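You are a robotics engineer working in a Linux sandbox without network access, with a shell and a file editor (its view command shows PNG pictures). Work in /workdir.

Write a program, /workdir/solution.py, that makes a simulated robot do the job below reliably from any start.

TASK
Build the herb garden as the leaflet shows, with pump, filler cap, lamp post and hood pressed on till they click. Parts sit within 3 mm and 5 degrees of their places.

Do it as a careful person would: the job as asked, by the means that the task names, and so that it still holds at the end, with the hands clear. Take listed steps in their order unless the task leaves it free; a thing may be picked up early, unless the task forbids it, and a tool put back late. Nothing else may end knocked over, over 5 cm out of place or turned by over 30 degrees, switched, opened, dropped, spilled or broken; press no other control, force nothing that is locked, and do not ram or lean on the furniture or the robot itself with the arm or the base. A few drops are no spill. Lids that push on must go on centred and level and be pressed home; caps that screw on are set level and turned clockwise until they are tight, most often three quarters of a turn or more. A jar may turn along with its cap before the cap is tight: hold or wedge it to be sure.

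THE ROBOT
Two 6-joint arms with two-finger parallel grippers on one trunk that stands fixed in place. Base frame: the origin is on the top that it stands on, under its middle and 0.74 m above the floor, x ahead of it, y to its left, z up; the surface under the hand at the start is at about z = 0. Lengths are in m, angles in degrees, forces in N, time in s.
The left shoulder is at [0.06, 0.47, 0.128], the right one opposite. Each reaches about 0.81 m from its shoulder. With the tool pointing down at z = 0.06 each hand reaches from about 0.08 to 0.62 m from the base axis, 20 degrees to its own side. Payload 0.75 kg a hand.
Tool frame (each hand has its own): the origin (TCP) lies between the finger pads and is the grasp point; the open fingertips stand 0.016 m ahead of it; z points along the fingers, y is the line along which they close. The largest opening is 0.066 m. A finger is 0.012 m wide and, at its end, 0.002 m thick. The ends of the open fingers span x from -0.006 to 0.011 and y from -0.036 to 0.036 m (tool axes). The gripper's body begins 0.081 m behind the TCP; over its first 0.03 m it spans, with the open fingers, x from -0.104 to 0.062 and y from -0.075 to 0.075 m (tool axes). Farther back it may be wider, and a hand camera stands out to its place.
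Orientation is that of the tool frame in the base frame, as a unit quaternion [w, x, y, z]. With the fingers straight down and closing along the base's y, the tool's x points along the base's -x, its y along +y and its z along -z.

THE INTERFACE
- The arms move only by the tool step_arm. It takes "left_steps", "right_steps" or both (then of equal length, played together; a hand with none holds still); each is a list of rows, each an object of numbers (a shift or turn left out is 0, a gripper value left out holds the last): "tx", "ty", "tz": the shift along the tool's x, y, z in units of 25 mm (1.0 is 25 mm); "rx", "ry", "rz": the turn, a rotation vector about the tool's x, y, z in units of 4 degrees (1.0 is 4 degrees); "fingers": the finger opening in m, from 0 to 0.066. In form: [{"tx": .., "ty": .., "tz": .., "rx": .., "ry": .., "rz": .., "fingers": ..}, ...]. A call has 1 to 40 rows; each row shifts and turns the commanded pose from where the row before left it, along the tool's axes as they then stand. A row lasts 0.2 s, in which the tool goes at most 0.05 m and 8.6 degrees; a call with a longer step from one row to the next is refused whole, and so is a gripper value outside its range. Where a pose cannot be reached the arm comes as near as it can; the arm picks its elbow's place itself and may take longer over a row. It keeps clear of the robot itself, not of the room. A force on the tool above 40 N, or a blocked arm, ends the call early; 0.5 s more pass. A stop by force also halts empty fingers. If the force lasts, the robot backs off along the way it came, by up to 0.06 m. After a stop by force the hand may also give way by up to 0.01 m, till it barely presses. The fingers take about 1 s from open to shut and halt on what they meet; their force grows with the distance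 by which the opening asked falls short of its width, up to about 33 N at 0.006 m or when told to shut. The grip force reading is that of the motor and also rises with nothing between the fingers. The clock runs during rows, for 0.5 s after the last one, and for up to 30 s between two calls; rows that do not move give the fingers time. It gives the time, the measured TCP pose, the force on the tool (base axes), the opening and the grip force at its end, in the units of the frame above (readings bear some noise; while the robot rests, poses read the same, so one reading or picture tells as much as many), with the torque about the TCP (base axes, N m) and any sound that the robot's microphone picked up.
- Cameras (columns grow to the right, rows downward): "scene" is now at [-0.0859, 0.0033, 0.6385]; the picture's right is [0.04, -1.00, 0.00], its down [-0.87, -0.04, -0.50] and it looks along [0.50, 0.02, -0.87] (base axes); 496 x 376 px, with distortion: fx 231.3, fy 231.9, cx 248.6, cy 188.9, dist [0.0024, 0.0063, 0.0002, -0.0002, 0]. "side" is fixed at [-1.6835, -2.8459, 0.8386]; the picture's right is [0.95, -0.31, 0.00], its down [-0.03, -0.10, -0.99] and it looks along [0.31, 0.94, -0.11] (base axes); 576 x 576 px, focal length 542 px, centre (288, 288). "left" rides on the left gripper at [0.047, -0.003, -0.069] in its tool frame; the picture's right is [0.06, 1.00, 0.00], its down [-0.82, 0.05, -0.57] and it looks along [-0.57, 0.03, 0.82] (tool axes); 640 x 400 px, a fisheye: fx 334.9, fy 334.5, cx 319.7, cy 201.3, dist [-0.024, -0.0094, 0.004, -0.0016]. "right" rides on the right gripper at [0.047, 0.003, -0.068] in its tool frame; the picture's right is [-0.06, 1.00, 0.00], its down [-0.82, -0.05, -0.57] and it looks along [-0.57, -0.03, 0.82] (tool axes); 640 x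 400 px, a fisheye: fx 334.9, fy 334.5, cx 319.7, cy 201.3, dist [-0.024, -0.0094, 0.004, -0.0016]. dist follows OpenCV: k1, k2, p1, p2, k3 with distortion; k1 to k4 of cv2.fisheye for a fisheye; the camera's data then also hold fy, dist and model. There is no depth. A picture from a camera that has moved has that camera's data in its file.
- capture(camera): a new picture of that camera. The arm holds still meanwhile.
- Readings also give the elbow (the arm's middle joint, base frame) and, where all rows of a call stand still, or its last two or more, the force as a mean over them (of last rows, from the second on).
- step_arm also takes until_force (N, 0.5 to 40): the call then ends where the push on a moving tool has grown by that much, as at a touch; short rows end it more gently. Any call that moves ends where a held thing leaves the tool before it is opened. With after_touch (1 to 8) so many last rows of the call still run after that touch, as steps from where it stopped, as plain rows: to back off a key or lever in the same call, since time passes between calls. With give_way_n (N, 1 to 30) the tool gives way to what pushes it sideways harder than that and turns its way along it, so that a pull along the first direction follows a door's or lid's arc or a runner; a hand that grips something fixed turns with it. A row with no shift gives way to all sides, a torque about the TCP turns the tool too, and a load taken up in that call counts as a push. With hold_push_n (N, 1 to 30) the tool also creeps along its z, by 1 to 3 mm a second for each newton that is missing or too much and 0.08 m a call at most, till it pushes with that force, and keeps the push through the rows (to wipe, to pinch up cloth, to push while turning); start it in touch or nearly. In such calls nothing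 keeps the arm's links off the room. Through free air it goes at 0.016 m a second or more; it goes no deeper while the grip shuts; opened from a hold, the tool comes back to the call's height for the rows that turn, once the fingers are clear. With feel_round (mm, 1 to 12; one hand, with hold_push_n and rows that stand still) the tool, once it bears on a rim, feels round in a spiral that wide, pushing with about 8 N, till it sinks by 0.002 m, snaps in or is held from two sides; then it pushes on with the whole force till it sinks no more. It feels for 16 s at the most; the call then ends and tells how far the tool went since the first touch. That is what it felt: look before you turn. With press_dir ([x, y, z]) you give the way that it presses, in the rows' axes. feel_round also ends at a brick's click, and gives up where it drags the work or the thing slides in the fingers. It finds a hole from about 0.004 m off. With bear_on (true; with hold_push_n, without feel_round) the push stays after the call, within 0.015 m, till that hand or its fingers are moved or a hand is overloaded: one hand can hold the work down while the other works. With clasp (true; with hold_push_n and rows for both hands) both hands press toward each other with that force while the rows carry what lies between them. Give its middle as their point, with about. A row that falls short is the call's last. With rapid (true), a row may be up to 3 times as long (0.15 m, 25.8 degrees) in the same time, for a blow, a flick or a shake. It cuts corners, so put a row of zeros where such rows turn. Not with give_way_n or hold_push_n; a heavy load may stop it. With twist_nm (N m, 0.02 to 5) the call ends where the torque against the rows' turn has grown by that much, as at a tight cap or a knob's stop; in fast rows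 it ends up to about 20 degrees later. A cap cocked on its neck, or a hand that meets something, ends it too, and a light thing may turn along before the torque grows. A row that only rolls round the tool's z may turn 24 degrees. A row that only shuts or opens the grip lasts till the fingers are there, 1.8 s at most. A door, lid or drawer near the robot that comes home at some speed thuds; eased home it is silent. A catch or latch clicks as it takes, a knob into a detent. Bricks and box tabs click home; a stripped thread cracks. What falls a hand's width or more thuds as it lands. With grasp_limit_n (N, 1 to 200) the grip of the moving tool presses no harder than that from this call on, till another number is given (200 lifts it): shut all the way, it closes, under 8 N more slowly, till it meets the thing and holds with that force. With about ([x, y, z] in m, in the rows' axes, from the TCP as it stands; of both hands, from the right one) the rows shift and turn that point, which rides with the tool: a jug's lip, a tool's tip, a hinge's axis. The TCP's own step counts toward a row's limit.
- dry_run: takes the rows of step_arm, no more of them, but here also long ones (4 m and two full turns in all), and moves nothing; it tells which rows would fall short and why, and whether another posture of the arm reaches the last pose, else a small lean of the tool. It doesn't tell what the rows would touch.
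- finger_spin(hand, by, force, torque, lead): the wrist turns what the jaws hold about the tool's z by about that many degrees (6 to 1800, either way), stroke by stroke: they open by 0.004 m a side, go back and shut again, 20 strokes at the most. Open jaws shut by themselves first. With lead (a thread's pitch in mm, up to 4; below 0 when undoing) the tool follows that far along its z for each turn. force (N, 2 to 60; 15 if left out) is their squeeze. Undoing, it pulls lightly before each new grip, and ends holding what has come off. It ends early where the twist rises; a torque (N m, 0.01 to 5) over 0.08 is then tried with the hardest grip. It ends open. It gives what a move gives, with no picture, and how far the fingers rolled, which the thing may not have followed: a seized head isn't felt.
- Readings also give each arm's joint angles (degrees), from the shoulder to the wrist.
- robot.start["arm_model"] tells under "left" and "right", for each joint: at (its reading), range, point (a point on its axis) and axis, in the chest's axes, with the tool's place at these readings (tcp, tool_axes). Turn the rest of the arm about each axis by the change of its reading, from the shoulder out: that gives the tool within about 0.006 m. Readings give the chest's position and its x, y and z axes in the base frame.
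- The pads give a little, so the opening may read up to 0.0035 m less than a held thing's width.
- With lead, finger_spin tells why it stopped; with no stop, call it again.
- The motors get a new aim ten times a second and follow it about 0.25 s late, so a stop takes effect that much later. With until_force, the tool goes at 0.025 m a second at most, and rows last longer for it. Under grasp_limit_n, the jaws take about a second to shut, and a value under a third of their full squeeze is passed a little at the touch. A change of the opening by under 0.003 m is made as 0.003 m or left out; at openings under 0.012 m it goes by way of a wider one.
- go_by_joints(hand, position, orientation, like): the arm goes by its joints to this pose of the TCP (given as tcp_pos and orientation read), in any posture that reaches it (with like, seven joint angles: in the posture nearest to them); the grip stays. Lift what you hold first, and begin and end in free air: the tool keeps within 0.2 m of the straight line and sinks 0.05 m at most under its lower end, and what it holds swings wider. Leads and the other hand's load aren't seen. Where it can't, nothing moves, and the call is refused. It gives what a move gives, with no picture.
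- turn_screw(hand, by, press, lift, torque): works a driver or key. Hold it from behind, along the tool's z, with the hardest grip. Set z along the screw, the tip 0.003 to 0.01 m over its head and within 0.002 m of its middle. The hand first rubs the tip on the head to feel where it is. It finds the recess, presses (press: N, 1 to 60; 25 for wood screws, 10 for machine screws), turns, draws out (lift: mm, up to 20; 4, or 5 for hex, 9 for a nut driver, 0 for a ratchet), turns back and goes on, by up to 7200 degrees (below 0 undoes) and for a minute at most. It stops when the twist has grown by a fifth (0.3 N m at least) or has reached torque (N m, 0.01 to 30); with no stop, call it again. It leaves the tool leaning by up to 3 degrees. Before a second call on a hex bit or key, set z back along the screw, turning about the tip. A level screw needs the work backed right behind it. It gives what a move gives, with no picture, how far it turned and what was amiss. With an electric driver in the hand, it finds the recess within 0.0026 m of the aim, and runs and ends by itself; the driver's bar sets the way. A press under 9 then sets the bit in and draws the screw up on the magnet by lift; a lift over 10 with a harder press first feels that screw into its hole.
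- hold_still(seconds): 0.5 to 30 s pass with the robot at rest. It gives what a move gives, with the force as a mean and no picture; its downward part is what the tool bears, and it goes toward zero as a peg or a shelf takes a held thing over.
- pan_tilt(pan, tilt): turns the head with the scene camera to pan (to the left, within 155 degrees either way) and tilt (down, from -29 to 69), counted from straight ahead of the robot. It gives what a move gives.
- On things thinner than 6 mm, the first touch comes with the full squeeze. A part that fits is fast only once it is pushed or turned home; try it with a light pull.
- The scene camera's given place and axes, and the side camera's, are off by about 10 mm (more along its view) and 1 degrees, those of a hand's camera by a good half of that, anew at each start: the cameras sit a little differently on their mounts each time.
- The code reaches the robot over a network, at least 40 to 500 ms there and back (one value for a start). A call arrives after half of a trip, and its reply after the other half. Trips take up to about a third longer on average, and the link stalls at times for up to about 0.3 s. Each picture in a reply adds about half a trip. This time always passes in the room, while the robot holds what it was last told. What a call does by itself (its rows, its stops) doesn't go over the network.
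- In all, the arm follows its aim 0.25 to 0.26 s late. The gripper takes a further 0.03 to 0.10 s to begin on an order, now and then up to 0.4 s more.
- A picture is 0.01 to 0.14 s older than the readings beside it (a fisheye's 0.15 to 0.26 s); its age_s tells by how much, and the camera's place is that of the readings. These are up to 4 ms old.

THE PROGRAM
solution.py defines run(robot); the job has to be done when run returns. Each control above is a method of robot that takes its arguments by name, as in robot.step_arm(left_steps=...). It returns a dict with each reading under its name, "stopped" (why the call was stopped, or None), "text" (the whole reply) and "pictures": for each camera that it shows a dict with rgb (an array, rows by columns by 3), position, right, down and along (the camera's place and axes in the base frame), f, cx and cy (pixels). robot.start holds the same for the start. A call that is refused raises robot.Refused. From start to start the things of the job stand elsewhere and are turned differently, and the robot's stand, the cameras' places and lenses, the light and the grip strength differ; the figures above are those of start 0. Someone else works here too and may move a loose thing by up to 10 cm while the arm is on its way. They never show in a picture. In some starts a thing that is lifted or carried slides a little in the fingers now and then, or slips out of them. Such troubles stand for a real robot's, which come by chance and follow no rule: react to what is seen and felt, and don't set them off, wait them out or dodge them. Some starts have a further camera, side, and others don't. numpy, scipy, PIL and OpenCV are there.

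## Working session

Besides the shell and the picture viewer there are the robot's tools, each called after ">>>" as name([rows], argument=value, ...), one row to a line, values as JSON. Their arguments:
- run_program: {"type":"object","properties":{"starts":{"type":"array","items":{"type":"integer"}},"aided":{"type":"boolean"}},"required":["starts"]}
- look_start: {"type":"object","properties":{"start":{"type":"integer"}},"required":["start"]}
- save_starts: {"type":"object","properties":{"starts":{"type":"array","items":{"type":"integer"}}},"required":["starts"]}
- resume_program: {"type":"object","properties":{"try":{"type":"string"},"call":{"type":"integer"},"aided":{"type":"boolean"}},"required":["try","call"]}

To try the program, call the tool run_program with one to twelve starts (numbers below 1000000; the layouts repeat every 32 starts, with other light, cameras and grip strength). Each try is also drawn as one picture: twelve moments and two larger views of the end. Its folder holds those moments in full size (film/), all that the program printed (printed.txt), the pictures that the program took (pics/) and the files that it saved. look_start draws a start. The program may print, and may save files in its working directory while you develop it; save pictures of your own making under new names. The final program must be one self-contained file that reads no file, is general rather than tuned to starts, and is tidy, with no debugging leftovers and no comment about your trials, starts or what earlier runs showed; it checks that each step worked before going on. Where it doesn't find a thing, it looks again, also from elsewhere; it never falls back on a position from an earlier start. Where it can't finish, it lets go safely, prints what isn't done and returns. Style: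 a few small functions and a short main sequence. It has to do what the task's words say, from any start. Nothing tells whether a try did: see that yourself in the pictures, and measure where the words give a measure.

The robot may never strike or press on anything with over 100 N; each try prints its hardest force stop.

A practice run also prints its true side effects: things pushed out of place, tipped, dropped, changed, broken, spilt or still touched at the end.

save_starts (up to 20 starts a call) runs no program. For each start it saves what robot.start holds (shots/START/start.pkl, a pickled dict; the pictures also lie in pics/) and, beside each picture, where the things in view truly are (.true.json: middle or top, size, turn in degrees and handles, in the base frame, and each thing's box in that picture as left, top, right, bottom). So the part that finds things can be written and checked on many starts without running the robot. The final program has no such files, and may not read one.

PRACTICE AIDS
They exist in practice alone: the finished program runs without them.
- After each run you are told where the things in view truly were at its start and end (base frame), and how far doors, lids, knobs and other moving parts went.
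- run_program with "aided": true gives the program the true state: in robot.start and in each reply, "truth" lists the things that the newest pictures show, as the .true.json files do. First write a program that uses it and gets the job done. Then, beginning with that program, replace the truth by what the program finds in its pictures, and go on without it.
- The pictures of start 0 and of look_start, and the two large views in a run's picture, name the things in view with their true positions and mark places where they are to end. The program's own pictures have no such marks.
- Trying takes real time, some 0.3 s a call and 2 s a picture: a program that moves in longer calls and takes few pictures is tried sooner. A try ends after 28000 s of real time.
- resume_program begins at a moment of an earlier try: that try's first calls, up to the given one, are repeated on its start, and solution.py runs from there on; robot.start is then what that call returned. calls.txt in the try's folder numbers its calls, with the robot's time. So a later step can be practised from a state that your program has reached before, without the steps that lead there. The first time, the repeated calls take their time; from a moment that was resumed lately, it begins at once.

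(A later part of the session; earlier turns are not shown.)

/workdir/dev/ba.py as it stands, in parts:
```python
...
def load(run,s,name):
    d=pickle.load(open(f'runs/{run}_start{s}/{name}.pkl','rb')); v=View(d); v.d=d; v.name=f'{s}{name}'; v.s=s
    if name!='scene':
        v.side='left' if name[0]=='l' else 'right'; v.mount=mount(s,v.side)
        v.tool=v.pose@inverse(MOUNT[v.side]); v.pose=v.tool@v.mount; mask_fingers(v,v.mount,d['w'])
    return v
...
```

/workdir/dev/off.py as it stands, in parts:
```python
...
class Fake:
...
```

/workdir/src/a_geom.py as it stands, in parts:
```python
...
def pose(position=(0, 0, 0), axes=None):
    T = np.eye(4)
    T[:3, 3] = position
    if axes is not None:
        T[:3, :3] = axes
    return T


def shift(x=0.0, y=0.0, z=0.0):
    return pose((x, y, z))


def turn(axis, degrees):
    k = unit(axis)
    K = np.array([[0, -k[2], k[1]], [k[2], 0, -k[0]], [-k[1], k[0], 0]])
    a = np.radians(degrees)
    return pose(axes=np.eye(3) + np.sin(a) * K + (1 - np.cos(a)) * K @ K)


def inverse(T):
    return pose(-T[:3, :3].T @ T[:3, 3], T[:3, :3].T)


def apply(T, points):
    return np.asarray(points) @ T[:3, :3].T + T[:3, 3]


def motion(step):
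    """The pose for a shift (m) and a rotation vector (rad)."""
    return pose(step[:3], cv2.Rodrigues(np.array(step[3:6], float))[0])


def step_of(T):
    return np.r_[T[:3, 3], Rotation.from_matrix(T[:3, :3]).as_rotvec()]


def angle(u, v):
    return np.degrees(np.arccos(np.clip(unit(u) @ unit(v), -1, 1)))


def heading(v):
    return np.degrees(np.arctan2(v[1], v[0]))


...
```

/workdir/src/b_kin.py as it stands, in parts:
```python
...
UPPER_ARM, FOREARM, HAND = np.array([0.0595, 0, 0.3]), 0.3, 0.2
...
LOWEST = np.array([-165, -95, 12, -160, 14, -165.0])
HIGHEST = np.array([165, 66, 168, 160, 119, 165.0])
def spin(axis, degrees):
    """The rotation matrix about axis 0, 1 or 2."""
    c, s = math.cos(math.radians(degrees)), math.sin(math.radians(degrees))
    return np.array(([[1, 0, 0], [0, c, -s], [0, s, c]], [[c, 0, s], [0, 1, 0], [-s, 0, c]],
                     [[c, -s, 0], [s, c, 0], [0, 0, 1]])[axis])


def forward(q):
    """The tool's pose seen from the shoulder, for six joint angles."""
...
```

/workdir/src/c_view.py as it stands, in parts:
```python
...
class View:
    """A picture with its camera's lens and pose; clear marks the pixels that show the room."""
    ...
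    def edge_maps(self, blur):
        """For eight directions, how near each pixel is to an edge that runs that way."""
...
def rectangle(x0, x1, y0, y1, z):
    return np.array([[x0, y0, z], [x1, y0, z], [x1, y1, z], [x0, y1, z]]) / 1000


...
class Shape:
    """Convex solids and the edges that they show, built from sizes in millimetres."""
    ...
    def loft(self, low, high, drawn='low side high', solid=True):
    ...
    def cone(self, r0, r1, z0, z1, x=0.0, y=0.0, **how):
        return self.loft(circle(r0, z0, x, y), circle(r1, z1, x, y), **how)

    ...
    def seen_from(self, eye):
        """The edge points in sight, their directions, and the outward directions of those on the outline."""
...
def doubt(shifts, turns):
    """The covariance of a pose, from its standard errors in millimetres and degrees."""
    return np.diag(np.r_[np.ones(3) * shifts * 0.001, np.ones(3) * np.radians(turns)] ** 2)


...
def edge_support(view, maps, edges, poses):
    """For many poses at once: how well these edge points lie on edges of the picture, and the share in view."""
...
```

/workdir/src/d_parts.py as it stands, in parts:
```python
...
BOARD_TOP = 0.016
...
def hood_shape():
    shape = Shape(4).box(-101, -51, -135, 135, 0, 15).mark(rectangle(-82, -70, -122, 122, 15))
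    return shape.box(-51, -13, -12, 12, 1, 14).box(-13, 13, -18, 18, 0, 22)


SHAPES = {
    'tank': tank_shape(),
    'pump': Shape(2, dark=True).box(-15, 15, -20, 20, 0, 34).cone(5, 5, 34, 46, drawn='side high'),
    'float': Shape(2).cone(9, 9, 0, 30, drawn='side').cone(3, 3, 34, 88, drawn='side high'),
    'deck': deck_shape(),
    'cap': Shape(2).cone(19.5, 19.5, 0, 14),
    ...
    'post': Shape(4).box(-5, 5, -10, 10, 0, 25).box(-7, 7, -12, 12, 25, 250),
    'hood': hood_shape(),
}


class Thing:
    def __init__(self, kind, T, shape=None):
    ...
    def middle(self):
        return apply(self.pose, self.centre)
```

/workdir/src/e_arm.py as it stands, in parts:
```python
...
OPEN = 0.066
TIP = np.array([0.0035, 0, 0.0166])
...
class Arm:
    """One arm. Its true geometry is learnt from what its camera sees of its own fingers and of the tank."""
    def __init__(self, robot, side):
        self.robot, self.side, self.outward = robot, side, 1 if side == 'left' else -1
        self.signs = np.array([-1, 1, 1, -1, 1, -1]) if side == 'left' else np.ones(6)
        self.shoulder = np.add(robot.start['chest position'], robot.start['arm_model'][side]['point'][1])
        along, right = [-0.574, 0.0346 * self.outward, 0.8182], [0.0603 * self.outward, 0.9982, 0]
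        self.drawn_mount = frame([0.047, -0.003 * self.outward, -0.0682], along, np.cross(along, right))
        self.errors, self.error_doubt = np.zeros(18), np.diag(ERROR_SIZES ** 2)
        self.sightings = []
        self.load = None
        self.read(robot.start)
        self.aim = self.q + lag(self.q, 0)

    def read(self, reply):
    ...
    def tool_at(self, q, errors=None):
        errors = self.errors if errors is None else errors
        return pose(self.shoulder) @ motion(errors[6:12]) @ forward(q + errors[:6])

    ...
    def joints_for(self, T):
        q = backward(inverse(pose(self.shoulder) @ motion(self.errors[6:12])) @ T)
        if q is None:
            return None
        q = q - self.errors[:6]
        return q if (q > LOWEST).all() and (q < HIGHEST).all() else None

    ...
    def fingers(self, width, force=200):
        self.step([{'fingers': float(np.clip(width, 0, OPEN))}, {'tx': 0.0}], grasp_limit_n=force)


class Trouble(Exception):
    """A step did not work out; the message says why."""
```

```bash
cd /workdir; python3 - <<'E'
s=open('src/d_parts.py').read()
s=s.replace("""    'hood': hood_shape(),
}
""","""    'hood': hood_shape(),
    'board': Shape(12).box(-163, 163, -433.5, 433.5, 0, 16, drawn='high'),
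    'leaflet': Shape(10).loft(rectangle(0, 175, -210, 210, 0), rectangle(170, 175, -210, 210, 243)),
}
""")
s+='''

def surroundings():
    """The bench, the walls, the neighbouring bench and the robot's own feet and mast."""
    blocks = [(-300, 900, -900, 900, -50, 0), (-300, 900, 600, 700, 0, 900), (738, 900, -900, 900, 0, 900),
              (100, 900, -900, -620, 0, 150), (500, 900, -900, -620, 0, 280), (-110, 40, -40, 40, 0, 700)]
    shapes = [Shape(500).box(*block, drawn='') for block in blocks] + [Shape(20).cone(54, 54, 0, 15, drawn='')]
    for y in (-470, 470):
        shapes.append(Shape(20).cone(110, 108, 0, 25, 60, y, drawn='').cone(80, 68, 25, 165, 60, y, drawn=''))
    return [Thing('fixed', np.eye(4), shape) for shape in shapes]
'''
open('src/d_parts.py','w').write(s)
s=open('src/e_arm.py').read()
s=s.replace("""        self.load = None
""","""        self.load, self.held = None, np.eye(4)
""")
open('src/e_arm.py','w').write(s)
E
cat > src/f_plan.py <<'E'


# ---------------------------------------------------------------- keeping clear

DOWN = pose(axes=np.diag([-1.0, 1.0, -1.0]))
AMPLE = 0.03


@lru_cache(None)
def hand_shape(width):
    """The gripper in its tool frame, opened by so many millimetres."""
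    shape = Shape(2)
    sections = [(-29, 29, 7.3, 42, -81), (-29, 29, 7.3, 42, -58), (-18.4, 21, 4.7, 22, -30), (-1.5, 8.5, 0, 2, 16.6)]
    for side in (1, -1):
        rings = [rectangle(x0, x1, *sorted([side * (width / 2 + y0), side * (width / 2 + y1)]), z)
                 for x0, x1, y0, y1, z in sections]
        for low, high, spacing in zip(rings, rings[1:], (0.008, 0.005, 0.002)):
            shape.spacing = spacing
            shape.loft(low, high, drawn='')
    shape.spacing = 0.006
    shape.box(-36, 36, -75, 75, -115, -81, drawn='').box(-40, 35, -35, 35, -190, -115, drawn='')
    shape.box(29, 62, -18, 18, -95, -62, drawn='')
    return shape.loft(rectangle(-113, -40, -22, 22, -140), rectangle(-104, -95, -22, 22, -94), drawn='')


def gap(shape, T, things, least=AMPLE):
    """The distance of a shape at this pose from the nearest of the things, if that is under least."""
    points, back = apply(T, shape.skin), inverse(T)
    for thing in things:
        near = points[np.linalg.norm(points - thing.middle, axis=1) < thing.radius + AMPLE]
        if len(near):
            distance = thing.shape.distance(apply(inverse(thing.pose), near)).min()
            if distance < 0.02 and thing.radius < 0.3:
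                distance = min(distance, shape.distance(apply(back @ thing.pose, thing.shape.skin)).min())
            least = min(least, distance)
    return least


def links_gap(arm, q, things):
    """The distance of the arm's links from the tall things, and of its hand from its upper arm."""
    true = q + arm.errors[:6]
    R, T = spin(2, true[0]) @ spin(1, true[1]), forward(true)
    corner, elbow, wrist = R[:, 2] * UPPER_ARM[2], R @ UPPER_ARM, T[:3, 3] - HAND * T[:3, 2]
    points = apply(pose(arm.shoulder) @ motion(arm.errors[6:12]), np.vstack([corner, np.linspace(elbow, wrist, 7)]))
    least = min(thing.shape.distance(apply(inverse(thing.pose), points)).min() for thing in things
                if thing.middle[2] > 0.09) - 0.042
    hand = apply(T, hand_shape(66).skin) @ R
    hand[:, 2] -= np.clip(hand[:, 2], 0, UPPER_ARM[2])
    return min(least, np.linalg.norm(hand, axis=1).min() - 0.04)


def room_at(arm, q, things, width, loaded=True):
    T = arm.tool_at(q)
    least = gap(hand_shape(round(1000 * width)), T, things, links_gap(arm, q, things))
    if loaded and arm.load:
        least = gap(arm.load.shape, T @ arm.held, things, least)
    return min(least, AMPLE)


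def strain(q):
    """Grows as the joints near their limits, where no correction would be left."""
    if q is None:
        return np.inf
    margin = np.minimum(q - LOWEST, HIGHEST - q) / [1, 1, 2, 1, 1, 1]
    return np.inf if margin.min() < 3 else float((20 / margin ** 2).sum() + 0.3 * (q[3] / 100) ** 2)


def route(arm, goal, things):
    """A way by the joints to the goal that keeps the arm and its load well clear of the things."""
    def room_on(a, b, needed):
        travel = max(np.abs(b - a).max() / 6, np.linalg.norm((forward(a) - forward(b))[:3, 3]) / 0.02)
        for q in np.random.default_rng(0).permutation(np.linspace(a, b, 2 + int(travel))):
            if room_at(arm, q, things, arm.width) < needed:
                return False
        return True

    def raised(q, height):
        straight = arm.joints_for(shift(z=height) @ arm.tool_at(q))
        return np.maximum(q - height * np.array([0, 70, 60, 0, 0, 0]), LOWEST) if straight is None else straight

    start = arm.q
    ways = [[raised(start, a), raised(goal, b)] for a in (0, 0.04, 0.09, 0.15, 0.22) for b in (0, 0.04, 0.09, 0.15, 0.22)]
    ways.sort(key=lambda way: np.abs(way[0] - start).sum() + np.abs(way[1] - goal).sum())
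    detours = (start + goal) / 2 + np.random.default_rng(0).normal(size=(40, 6)) * [25, 20, 25, 20, 20, 20]
    ways += [[raised(start, 0.04), np.clip(q, LOWEST, HIGHEST), raised(goal, 0.04)] for q in detours]
    ends = [room_at(arm, q, things, arm.width) - 0.002 for q in (start, goal)]
    for wanted in (0.022, 0.012, 0.005):
        for way in ways:
            if (all(room_on(a, b, min(wanted, *ends) if way is ways[0] and wanted < 0.02 else wanted)
                    for a, b in zip(way, way[1:]))
                    and room_on(start, way[0], min(wanted, ends[0])) and room_on(way[-1], goal, min(wanted, ends[1]))):
                corners = [start] + way + [goal]
                return [q for a, b in zip(corners, corners[1:]) for q in np.linspace(a, b, 9)[1:]]
    raise Trouble('no free way for the %s arm' % arm.side)


def viewpoint(arm, target, distance, things, near, earlier=(), apart=25):
    """Joint angles, as close to near as may be, from which the camera sees the target between the open fingers."""
    offset = shift(distance * 0.375 - 0.047, 0, 0.068 - distance * 0.927)
    options = []
    for tilt in (0, 15, 30, 45, 60):
        for bearing in range(0, 360, 30 if tilt else 360):
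            leaning = pose(target) @ turn(Z, bearing) @ turn(Y, tilt) @ turn(Z, -bearing)
            for roll in range(0, 360, 30):
                T = leaning @ turn(Z, roll) @ DOWN @ offset
                q = arm.joints_for(T)
                sight = target - (T @ arm.drawn_mount)[:3, 3]
                if strain(q) < 2 and angle(sight, -Z) < 62 and all(angle(sight, target - view.eye) > apart for view in earlier):
                    options.append((np.linalg.norm((q - near) * [1.5, 1.5, 1, 1, 1, 0.5]), q, sight))
    for _, q, sight in sorted(options, key=lambda option: option[0]):
        line = target - np.linspace(0.3, 1, 12)[:, None] * sight
        if room_at(arm, q, things, OPEN) > 0.015 and all(
                thing.shape.distance(apply(inverse(thing.pose), line)).min() > 0.008 for thing in things):
            return q
    return None


# ---------------------------------------------------------------- grasps

ROUND = tuple(range(0, 360, 15))
Grip = namedtuple('Grip', 'pose width cost')
Plan = namedtuple('Plan', 'cost arm grip goal')


def grips(height, width, leans, across=Y, beside=0.0, forth=0.0, cost=0.0):
    """Grasps with the fingertips just past a point of the part, leaning about the line along which they close."""
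    centre = shift(forth / 1000, beside / 1000, height / 1000) @ turn(Z, heading(across) - 90)
    return [Grip(centre @ turn(Y, lean) @ DOWN @ pose(0.004 * Z - TIP), width / 1000, cost + (lean / 60) ** 2)
            for lean in leans]


def both_ways(*leans):
    return sorted({sign * lean for lean in leans for sign in (1, -1)})


# For each kind: its grasps, the turns about its upright that leave it looking the same, and the grip force.
HANDLING = {
    'pump': (grips(21, 40, both_ways(0, 10, 20, 30, 40, 45, 50, 60)), (0, 180), 200),
    'float': (grips(78, 6, both_ways(0, 10, 20, 30, 45, 60)), ROUND, 200),
    'deck': (grips(23, 32, both_ways(15, 22, 30, 38)), ROUND, 200),
    'cap': (grips(8.5, 39, both_ways(0, 10, 20, 30, 40, 45, 50, 60)), ROUND, 200),
    'pot': (grips(47.5, 47, both_ways(0, 12, 24, 36, 48, 60, 75, 90)), ROUND, 15),
    'plug': (grips(49, 28.4, both_ways(0, 12, 24, 36, 48, 60, 75, 90)), ROUND, 6),
    'dome': (grips(19, 54, both_ways(0, 12, 24, 36, 48, 60, 75)), ROUND, 10),
    'post': (grips(135, 24, both_ways(45, 55, 65, 75)), (0, 180), 200),
    'hood': (grips(8, 50, both_ways(25, 32, 40), X, -26, -76), (0,), 200),
}


def opening_for(grip):
    return min(OPEN, grip.width + 0.016)


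def reach_cost(arm, T, width, things, limit=np.inf):
    """How awkward it is to bring the open hand straight down to this pose; infinite if it cannot be done."""
    path = [arm.joints_for(T)]
    cost = strain(path[0])
    if cost < limit:
        path += [arm.joints_for(shift(z=height) @ T) for height in (0.015, 0.04)]
        cost = max(strain(q) for q in path)
    least = AMPLE
    for q in path:
        if cost + 0.006 / least >= limit:
            return np.inf
        least = min(least, room_at(arm, q, things, width, loaded=False))
        if least < 0.0015:
            return np.inf
    return cost + 0.006 / least


def cheapest_reach(arm, poses, grip, things, limit):
    """Of these poses of a part, the cost and index of the one at which the grip is most easily made."""
    best = limit, None
    tools = [T @ grip.pose for T in poses]
    for index in sorted(range(len(poses)), key=lambda k: strain(arm.joints_for(tools[k]))):
        slope = 8 * tools[index][2, 1] ** 2
        cost = slope + reach_cost(arm, tools[index], opening_for(grip), things, best[0] - slope)
        if cost < best[0]:
            best = cost, index
    return best


def plan_move(arm, part, goals, things):
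    """The easiest way to take the part and bring it to one of the goal poses, or None."""
    all_grips, spins, _ = HANDLING[part.kind]
    best = Plan(12.0, arm, None, None)
    for grip in sorted(all_grips, key=lambda grip: grip.cost):
        turned = [turn(Z, degrees) for degrees in spins]
        taking, spin_index = cheapest_reach(arm, [part.pose @ T for T in turned], grip, things, best.cost - grip.cost)
        if spin_index is None:
            continue
        grasp = Grip(turned[spin_index] @ grip.pose, grip.width, grip.cost)
        putting, goal_index = cheapest_reach(arm, goals, grasp, things, best.cost - grip.cost - taking)
        if goal_index is not None:
            best = Plan(grip.cost + taking + putting, arm, grasp, goals[goal_index])
    return best if best.grip else None
E
cat > dev/head.py <<'E'


import pickle, time, os, traceback
np.set_printoptions(precision=2, suppress=True, linewidth=220)
def mm(T): return step_of(T)*[1000,1000,1000,57.3,57.3,57.3]
class Logged:
    def __init__(s, robot):
        s._r=robot; s.start=robot.start; s.Refused=robot.Refused; s.n=0; s.last=robot.start; s.truth=robot.start.get('truth')
    def __getattr__(s, name):
        f=getattr(s._r,name)
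        def call(**kw):
            r=f(**kw); s.n+=1
            if r.get('truth'): s.truth=r['truth']
            if name!='capture':
                s.last=r; extra=r['text'].split('head pan, tilt:')[-1].split('\n',1)[1:]
                extra=[l for l in (extra[0].split('\n') if extra else []) if not l.startswith(('hardest press','stops so far'))]
                if extra: log('   >>',name,{k:v for k,v in kw.items() if 'steps' not in k},' | '.join(extra))
            return r
        return call
ROBOT=None
def log(*a):
    with open('log.txt','a') as f: print('%4d %6.1f'%(ROBOT.n,ROBOT.last['t']),*a,file=f)
_look=Arm.look
def _logged_look(self):
    v=_look(self); v.n=ROBOT.n
    with open('views.pkl','ab') as f: pickle.dump(dict(n=ROBOT.n,side=self.side,q=self.q,errors=self.errors,width=self.width,truth=ROBOT.truth,load=self.load and self.load.kind,held=self.held,things=[(t.kind,t.pose) for t in BENCH.things if t.kind in SHAPES] if BENCH else []),f)
    return v
Arm.look=_logged_look
BENCH=None
class _P(pickle.Pickler):
    def persistent_id(s,o):
        if o is ROBOT: return 'robot'
        if isinstance(o,type) and o.__name__ in globals() and globals()[o.__name__] is o and o.__module__==Arm.__module__: return ('c',o.__name__)
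        if isinstance(o,Shape):
            for k,v in SHAPES.items():
                if v is o: return ('s',k)
class _U(pickle.Unpickler):
    def persistent_load(s,p): return ROBOT if p=='robot' else globals()[p[1]] if p[0]=='c' else SHAPES[p[1]]
def checkpoint(name,*extra):
    with open('ck_%s.pkl'%name,'wb') as f: _P(f).dump((ROBOT.n,BENCH,extra))
    log('CHECKPOINT',name)
def restore(path):
    global BENCH
    ROBOT.n,BENCH,extra=_U(open(path,'rb')).load(); return (BENCH,)+extra
def truth_of(name): return [t for t in ROBOT.truth if t['name']==name]
E
cat > src/g_find.py <<'E'


# ---------------------------------------------------------------- finding things

def find_flat(shape, views, z, xs, ys, yaws, others=(), keep=8):
    """The best fit of a large shape that lies level at height z, searched over these places and turns."""
    places = np.array([shift(x, y, z) for x in xs for y in ys])
    maps = views[0].edge_maps(5)
    starts = []
    for yaw in yaws:
        poses = places @ turn(Z, yaw)
        edges = shape.seen_from(apply(inverse(poses[len(poses) // 2 + len(ys) // 2]), views[0].eye))
        support, shown = edge_support(views[0], maps, edges, poses)
        score = support / (shown + 0.3)
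        starts += [(score[k], poses[k]) for k in np.argsort(-score)[:2]]
    starts.sort(key=lambda start: -start[0])
    fits = [fit(shape, T, views, doubt([10, 10, 2], [0.5, 0.5, 5]), (5, 4, 3, 2, 2), others) for _, T in starts[:keep]]
    return max(fits, key=lambda found: found.share * found.count ** 0.3)


def levelled(T, z):
    return shift(T[0, 3], T[1, 3], z) @ turn(Z, heading(T[:3, 0]))
E
cat > dev/t4.py <<'E'
exec(open('dev/off.py').read())
ims=[]
for s in range(32):
    r=Fake(s); v=View(r.start['pictures']['scene']); t0=time.time()
    f=find_flat(SHAPES['tank'],[v],BOARD_TOP,np.arange(0.15,0.48,0.012),np.arange(-0.2,0.2,0.012),range(-32,33,4))
    f=fit(SHAPES['tank'],f.pose,[v],doubt(15,1.2),(4,3,2,2)); T=levelled(f.pose,BOARD_TOP); tank=Thing('tank',T); v.pose=T@inverse(f.pose)@v.pose
    b=find_flat(SHAPES['board'],[v],0,T[0,3]+np.arange(0.02,0.16,0.01),T[1,3]+np.arange(-0.1,0.1,0.01),heading(T[:3,0])+np.arange(-6,7,2),[tank])
    l=find_flat(SHAPES['leaflet'],[v],0,np.arange(0.45,0.62,0.012),np.arange(-0.25,0.25,0.012),range(-12,13,4),[tank])
    print(s,'%.2f'%f.share,f.count,mm(f.pose),'board %.2f'%b.share,mm(inverse(T)@b.pose),'leaflet %.2f'%l.share,mm(inverse(T)@l.pose)[[0,1,5]],'%.1fs'%(time.time()-t0))
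E
python3 dev/t4.py
```

```text
0 0.83 632 [254.09 -18.6   22.65  -0.3   -1.46  -0.23] board 0.82 [ 85.51  -3.24 -20.36   0.11   0.51  -0.1 ] leaflet 0.99 [269.36  57.58   0.65] 1.0s
1 0.85 634 [257.23   0.08   7.5    0.06  -1.9   -0.15] board 0.66 [ 83.13 -10.94 -16.34  -0.16   0.04  -1.61] leaflet 0.74 [268.4   26.75   0.99] 1.0s
2 0.82 634 [252.17 -11.76   9.69  -0.12  -1.53  -0.42] board 0.72 [ 84.84  -1.66 -20.12   0.11   1.01  -0.04] leaflet 0.79 [268.13  -0.78   0.21] 0.9s
3 0.85 634 [255.32   7.38  -1.49   0.17  -1.05   0.5 ] board 0.70 [ 86.87  -3.03 -22.11   0.15   0.75  -0.56] leaflet 0.66 [267.32   6.96   1.71] 0.8s
4 0.88 634 [255.38 -11.25  17.72  -0.19  -2.08   0.55] board 0.70 [ 83.85   1.22 -18.6    0.17   1.01  -0.08] leaflet 0.72 [274.2  -20.53   0.97] 1.0s
5 0.83 636 [248.91   7.7   -0.41   0.24  -1.29   0.34] board 0.66 [ 83.67  -3.64 -18.55  -0.28   1.2   -0.08] leaflet 0.74 [270.33   2.9   -0.15] 0.9s
6 0.82 634 [244.43  -3.99  37.69   0.    -2.53  -0.08] board 0.66 [ 82.72   1.73 -17.57  -0.01   1.06  -0.19] leaflet 0.70 [269.84  -7.04   0.42] 0.9s
7 0.88 664 [238.81  49.04  31.41  -0.05  -1.73  -0.61] board 0.74 [ 86.91   3.46 -20.87   0.08   1.04  -0.71] leaflet 0.99 [269.72  -9.85  -0.39] 0.8s
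8 0.76 636 [253.42  -4.81  39.87  -0.14  -3.1   -0.57] board 0.78 [ 86.91  -7.75 -18.81   0.01   0.39  -0.67] leaflet 0.71 [269.76 -25.58   1.67] 0.9s
9 0.88 636 [249.21   2.58  21.08  -0.44  -2.33   0.77] board 0.61 [ 84.91  -0.81 -20.2    0.22   0.67  -0.21] leaflet 0.79 [257.84  14.49  -0.85] 0.8s
10 0.86 662 [258.14  68.62  -1.14   0.29  -1.56   0.72] board 0.74 [ 83.42  -6.45 -17.79  -0.24   1.13  -0.12] leaflet 0.63 [266.98   0.61   0.25] 1.0s
11 0.87 632 [261.33  -2.57  20.72   0.03  -1.13  -0.81] board 0.76 [ 83.45  -7.39 -14.9    0.04   0.54   0.01] leaflet 0.72 [273.8   17.2   -0.18] 0.9s
12 0.86 636 [256.97   5.26  22.63   0.02  -2.26   0.3 ] board 0.65 [ 87.31  -8.7  -14.98   0.11  -0.24  -0.74] leaflet 0.79 [269.31 -19.87  -0.23] 0.8s
13 0.82 632 [258.71   7.72  -0.31  -0.29  -0.88   0.81] board 0.73 [ 85.72  -1.73 -19.94   0.18   0.45  -0.03] leaflet 0.80 [269.99 -14.09  -0.57] 0.8s
14 0.80 632 [273.15   4.07  17.65  -0.37  -1.69   0.93] board 0.69 [ 89.56  -6.26 -16.08  -0.05  -0.73  -0.95] leaflet 0.70 [268.55   1.    -0.49] 0.8s
15 0.87 632 [255.73  -6.87   5.77  -0.21  -1.15  -0.41] board 0.76 [ 83.83  -0.38 -19.25   0.12   0.91  -0.06] leaflet 0.72 [269.98 -18.    -0.64] 0.9s
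16 0.85 636 [254.51  -2.37  18.76  -0.09  -2.49  -0.38] board 0.77 [ 83.54  -9.04 -17.94   0.04   1.12  -0.18] leaflet 0.63 [264.97 -12.1    1.18] 0.9s
17 0.82 632 [256.7   19.11  17.98   0.85  -1.46  -0.15] board 0.64 [ 92.55   5.3  -22.27  -0.41   0.76  -0.28] leaflet 0.57 [276.17   4.63  -0.28] 1.0s
18 0.87 645 [264.14   7.63  13.59   0.01  -1.79  -0.82] board 0.75 [ 82.49  -4.72 -15.85  -0.17   0.92   0.03] leaflet 0.74 [269.95   1.77   0.52] 1.1s
19 0.83 632 [278.03   6.44  16.9   -0.02  -2.88   0.88] board 0.74 [ 82.73 -11.7  -16.12  -0.02   1.02  -0.17] leaflet 0.69 [270.71  -2.65   1.08] 0.9s
20 0.81 634 [257.97  -2.44   4.27   0.09  -0.99   0.93] board 0.73 [ 86.78  -8.77 -18.04   0.07   0.71  -0.82] leaflet 0.71 [270.65  -0.2    0.23] 0.9s
21 0.85 634 [242.59  -3.63  30.33   0.34  -1.43  -0.55] board 0.68 [ 86.94  -4.89 -18.52  -0.04   0.81   0.41] leaflet 0.71 [272.62  25.95   0.58] 0.8s
22 0.85 632 [262.55  -2.05  25.02  -0.08  -2.67   1.25] board 0.66 [ 85.05  -6.52 -20.99   0.06   0.82  -0.35] leaflet 0.76 [267.64  -3.42  -0.  ] 1.0s
23 0.86 632 [270.61  -7.12  13.31  -0.22  -1.99   0.83] board 0.78 [ 83.02 -11.64 -14.77   0.06   0.45  -0.16] leaflet 0.68 [275.48   6.62  -0.55] 0.8s
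24 0.82 632 [272.57  -8.69  12.43  -0.4   -1.8   -0.49] board 0.69 [ 84.9   -7.81 -17.65  -0.14   0.47  -0.15] leaflet 0.79 [271.27  -0.96   0.15] 0.8s
25 0.88 632 [274.7   -7.3   18.42  -0.26  -3.4    0.22] board 0.78 [ 81.23 -10.58 -16.35  -0.08   1.37  -0.2 ] leaflet 0.70 [268.   -22.45   1.27] 0.8s
26 0.81 632 [261.02   2.27  14.9   -0.12  -2.04   0.06] board 0.65 [ 84.39   1.89 -18.48   0.34   0.6    0.14] leaflet 0.65 [259.89  15.65  -0.36] 0.9s
27 0.83 632 [266.93  -4.57  23.86  -0.37  -2.86   0.68] board 0.74 [ 83.94  -8.01 -20.63  -0.02   1.11  -0.28] leaflet 0.71 [265.97 -10.34   0.25] 0.9s
28 0.84 634 [246.6   -0.99  43.54   0.31  -2.5    0.59] board 0.69 [ 85.27   2.17 -20.     0.12   0.5   -0.11] leaflet 0.78 [270.46   0.88   1.3 ] 1.1s
29 0.88 632 [266.6   -1.24   5.12   0.05  -1.68  -0.82] board 0.76 [ 83.98  -3.28 -18.53  -0.02   0.62  -0.1 ] leaflet 0.99 [268.47   1.33  -0.17] 1.1s
30 0.84 632 [268.67   4.21   4.88   0.01  -0.88   0.22] board 0.69 [ 83.76  -8.01 -17.44  -0.06   0.67  -0.35] leaflet 0.75 [271.08 -52.69   0.28] 1.0s
31 0.80 632 [249.4   -9.2   15.38   0.17  -0.48  -0.04] board 0.60 [ 91.79  -7.59 -16.03   0.04  -0.01  -0.16] leaflet 0.73 [270.24   1.63  -0.52] 0.8s
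```

```bash
cd /workdir; ls; wc -l src/* dev/*
```

```text
dev
pics
runs
shots
solution.py
src
start0
tmp
    67 src/a_geom.py
    54 src/b_kin.py
   260 src/c_view.py
    68 src/d_parts.py
   194 src/e_arm.py
   196 src/f_plan.py
    22 src/g_find.py
    70 dev/ba.py
    25 dev/crops.py
    28 dev/e1.py
    29 dev/e2.py
    32 dev/e3.py
    13 dev/f1.py
     4 dev/f2.py
    38 dev/f3.py
    13 dev/f4.py
    76 dev/fingfit.py
    45 dev/head.py
    22 dev/kin0.py
    47 dev/lib0.py
    22 dev/lib1.py
    26 dev/m1.py
    11 dev/m10.py
    18 dev/m11.py
    30 dev/m2.py
    24 dev/m3.py
    53 dev/m4.py
    59 dev/m5.py
    30 dev/m6.py
    15 dev/m7.py
    20 dev/m8.py
    13 dev/m9.py
    74 dev/mod0.py
    14 dev/mont.py
    20 dev/off.py
    10 dev/t1.py
    14 dev/t2.py
    26 dev/t3.py
     9 dev/t4.py
    68 dev/vis0.py
  1859 total
```

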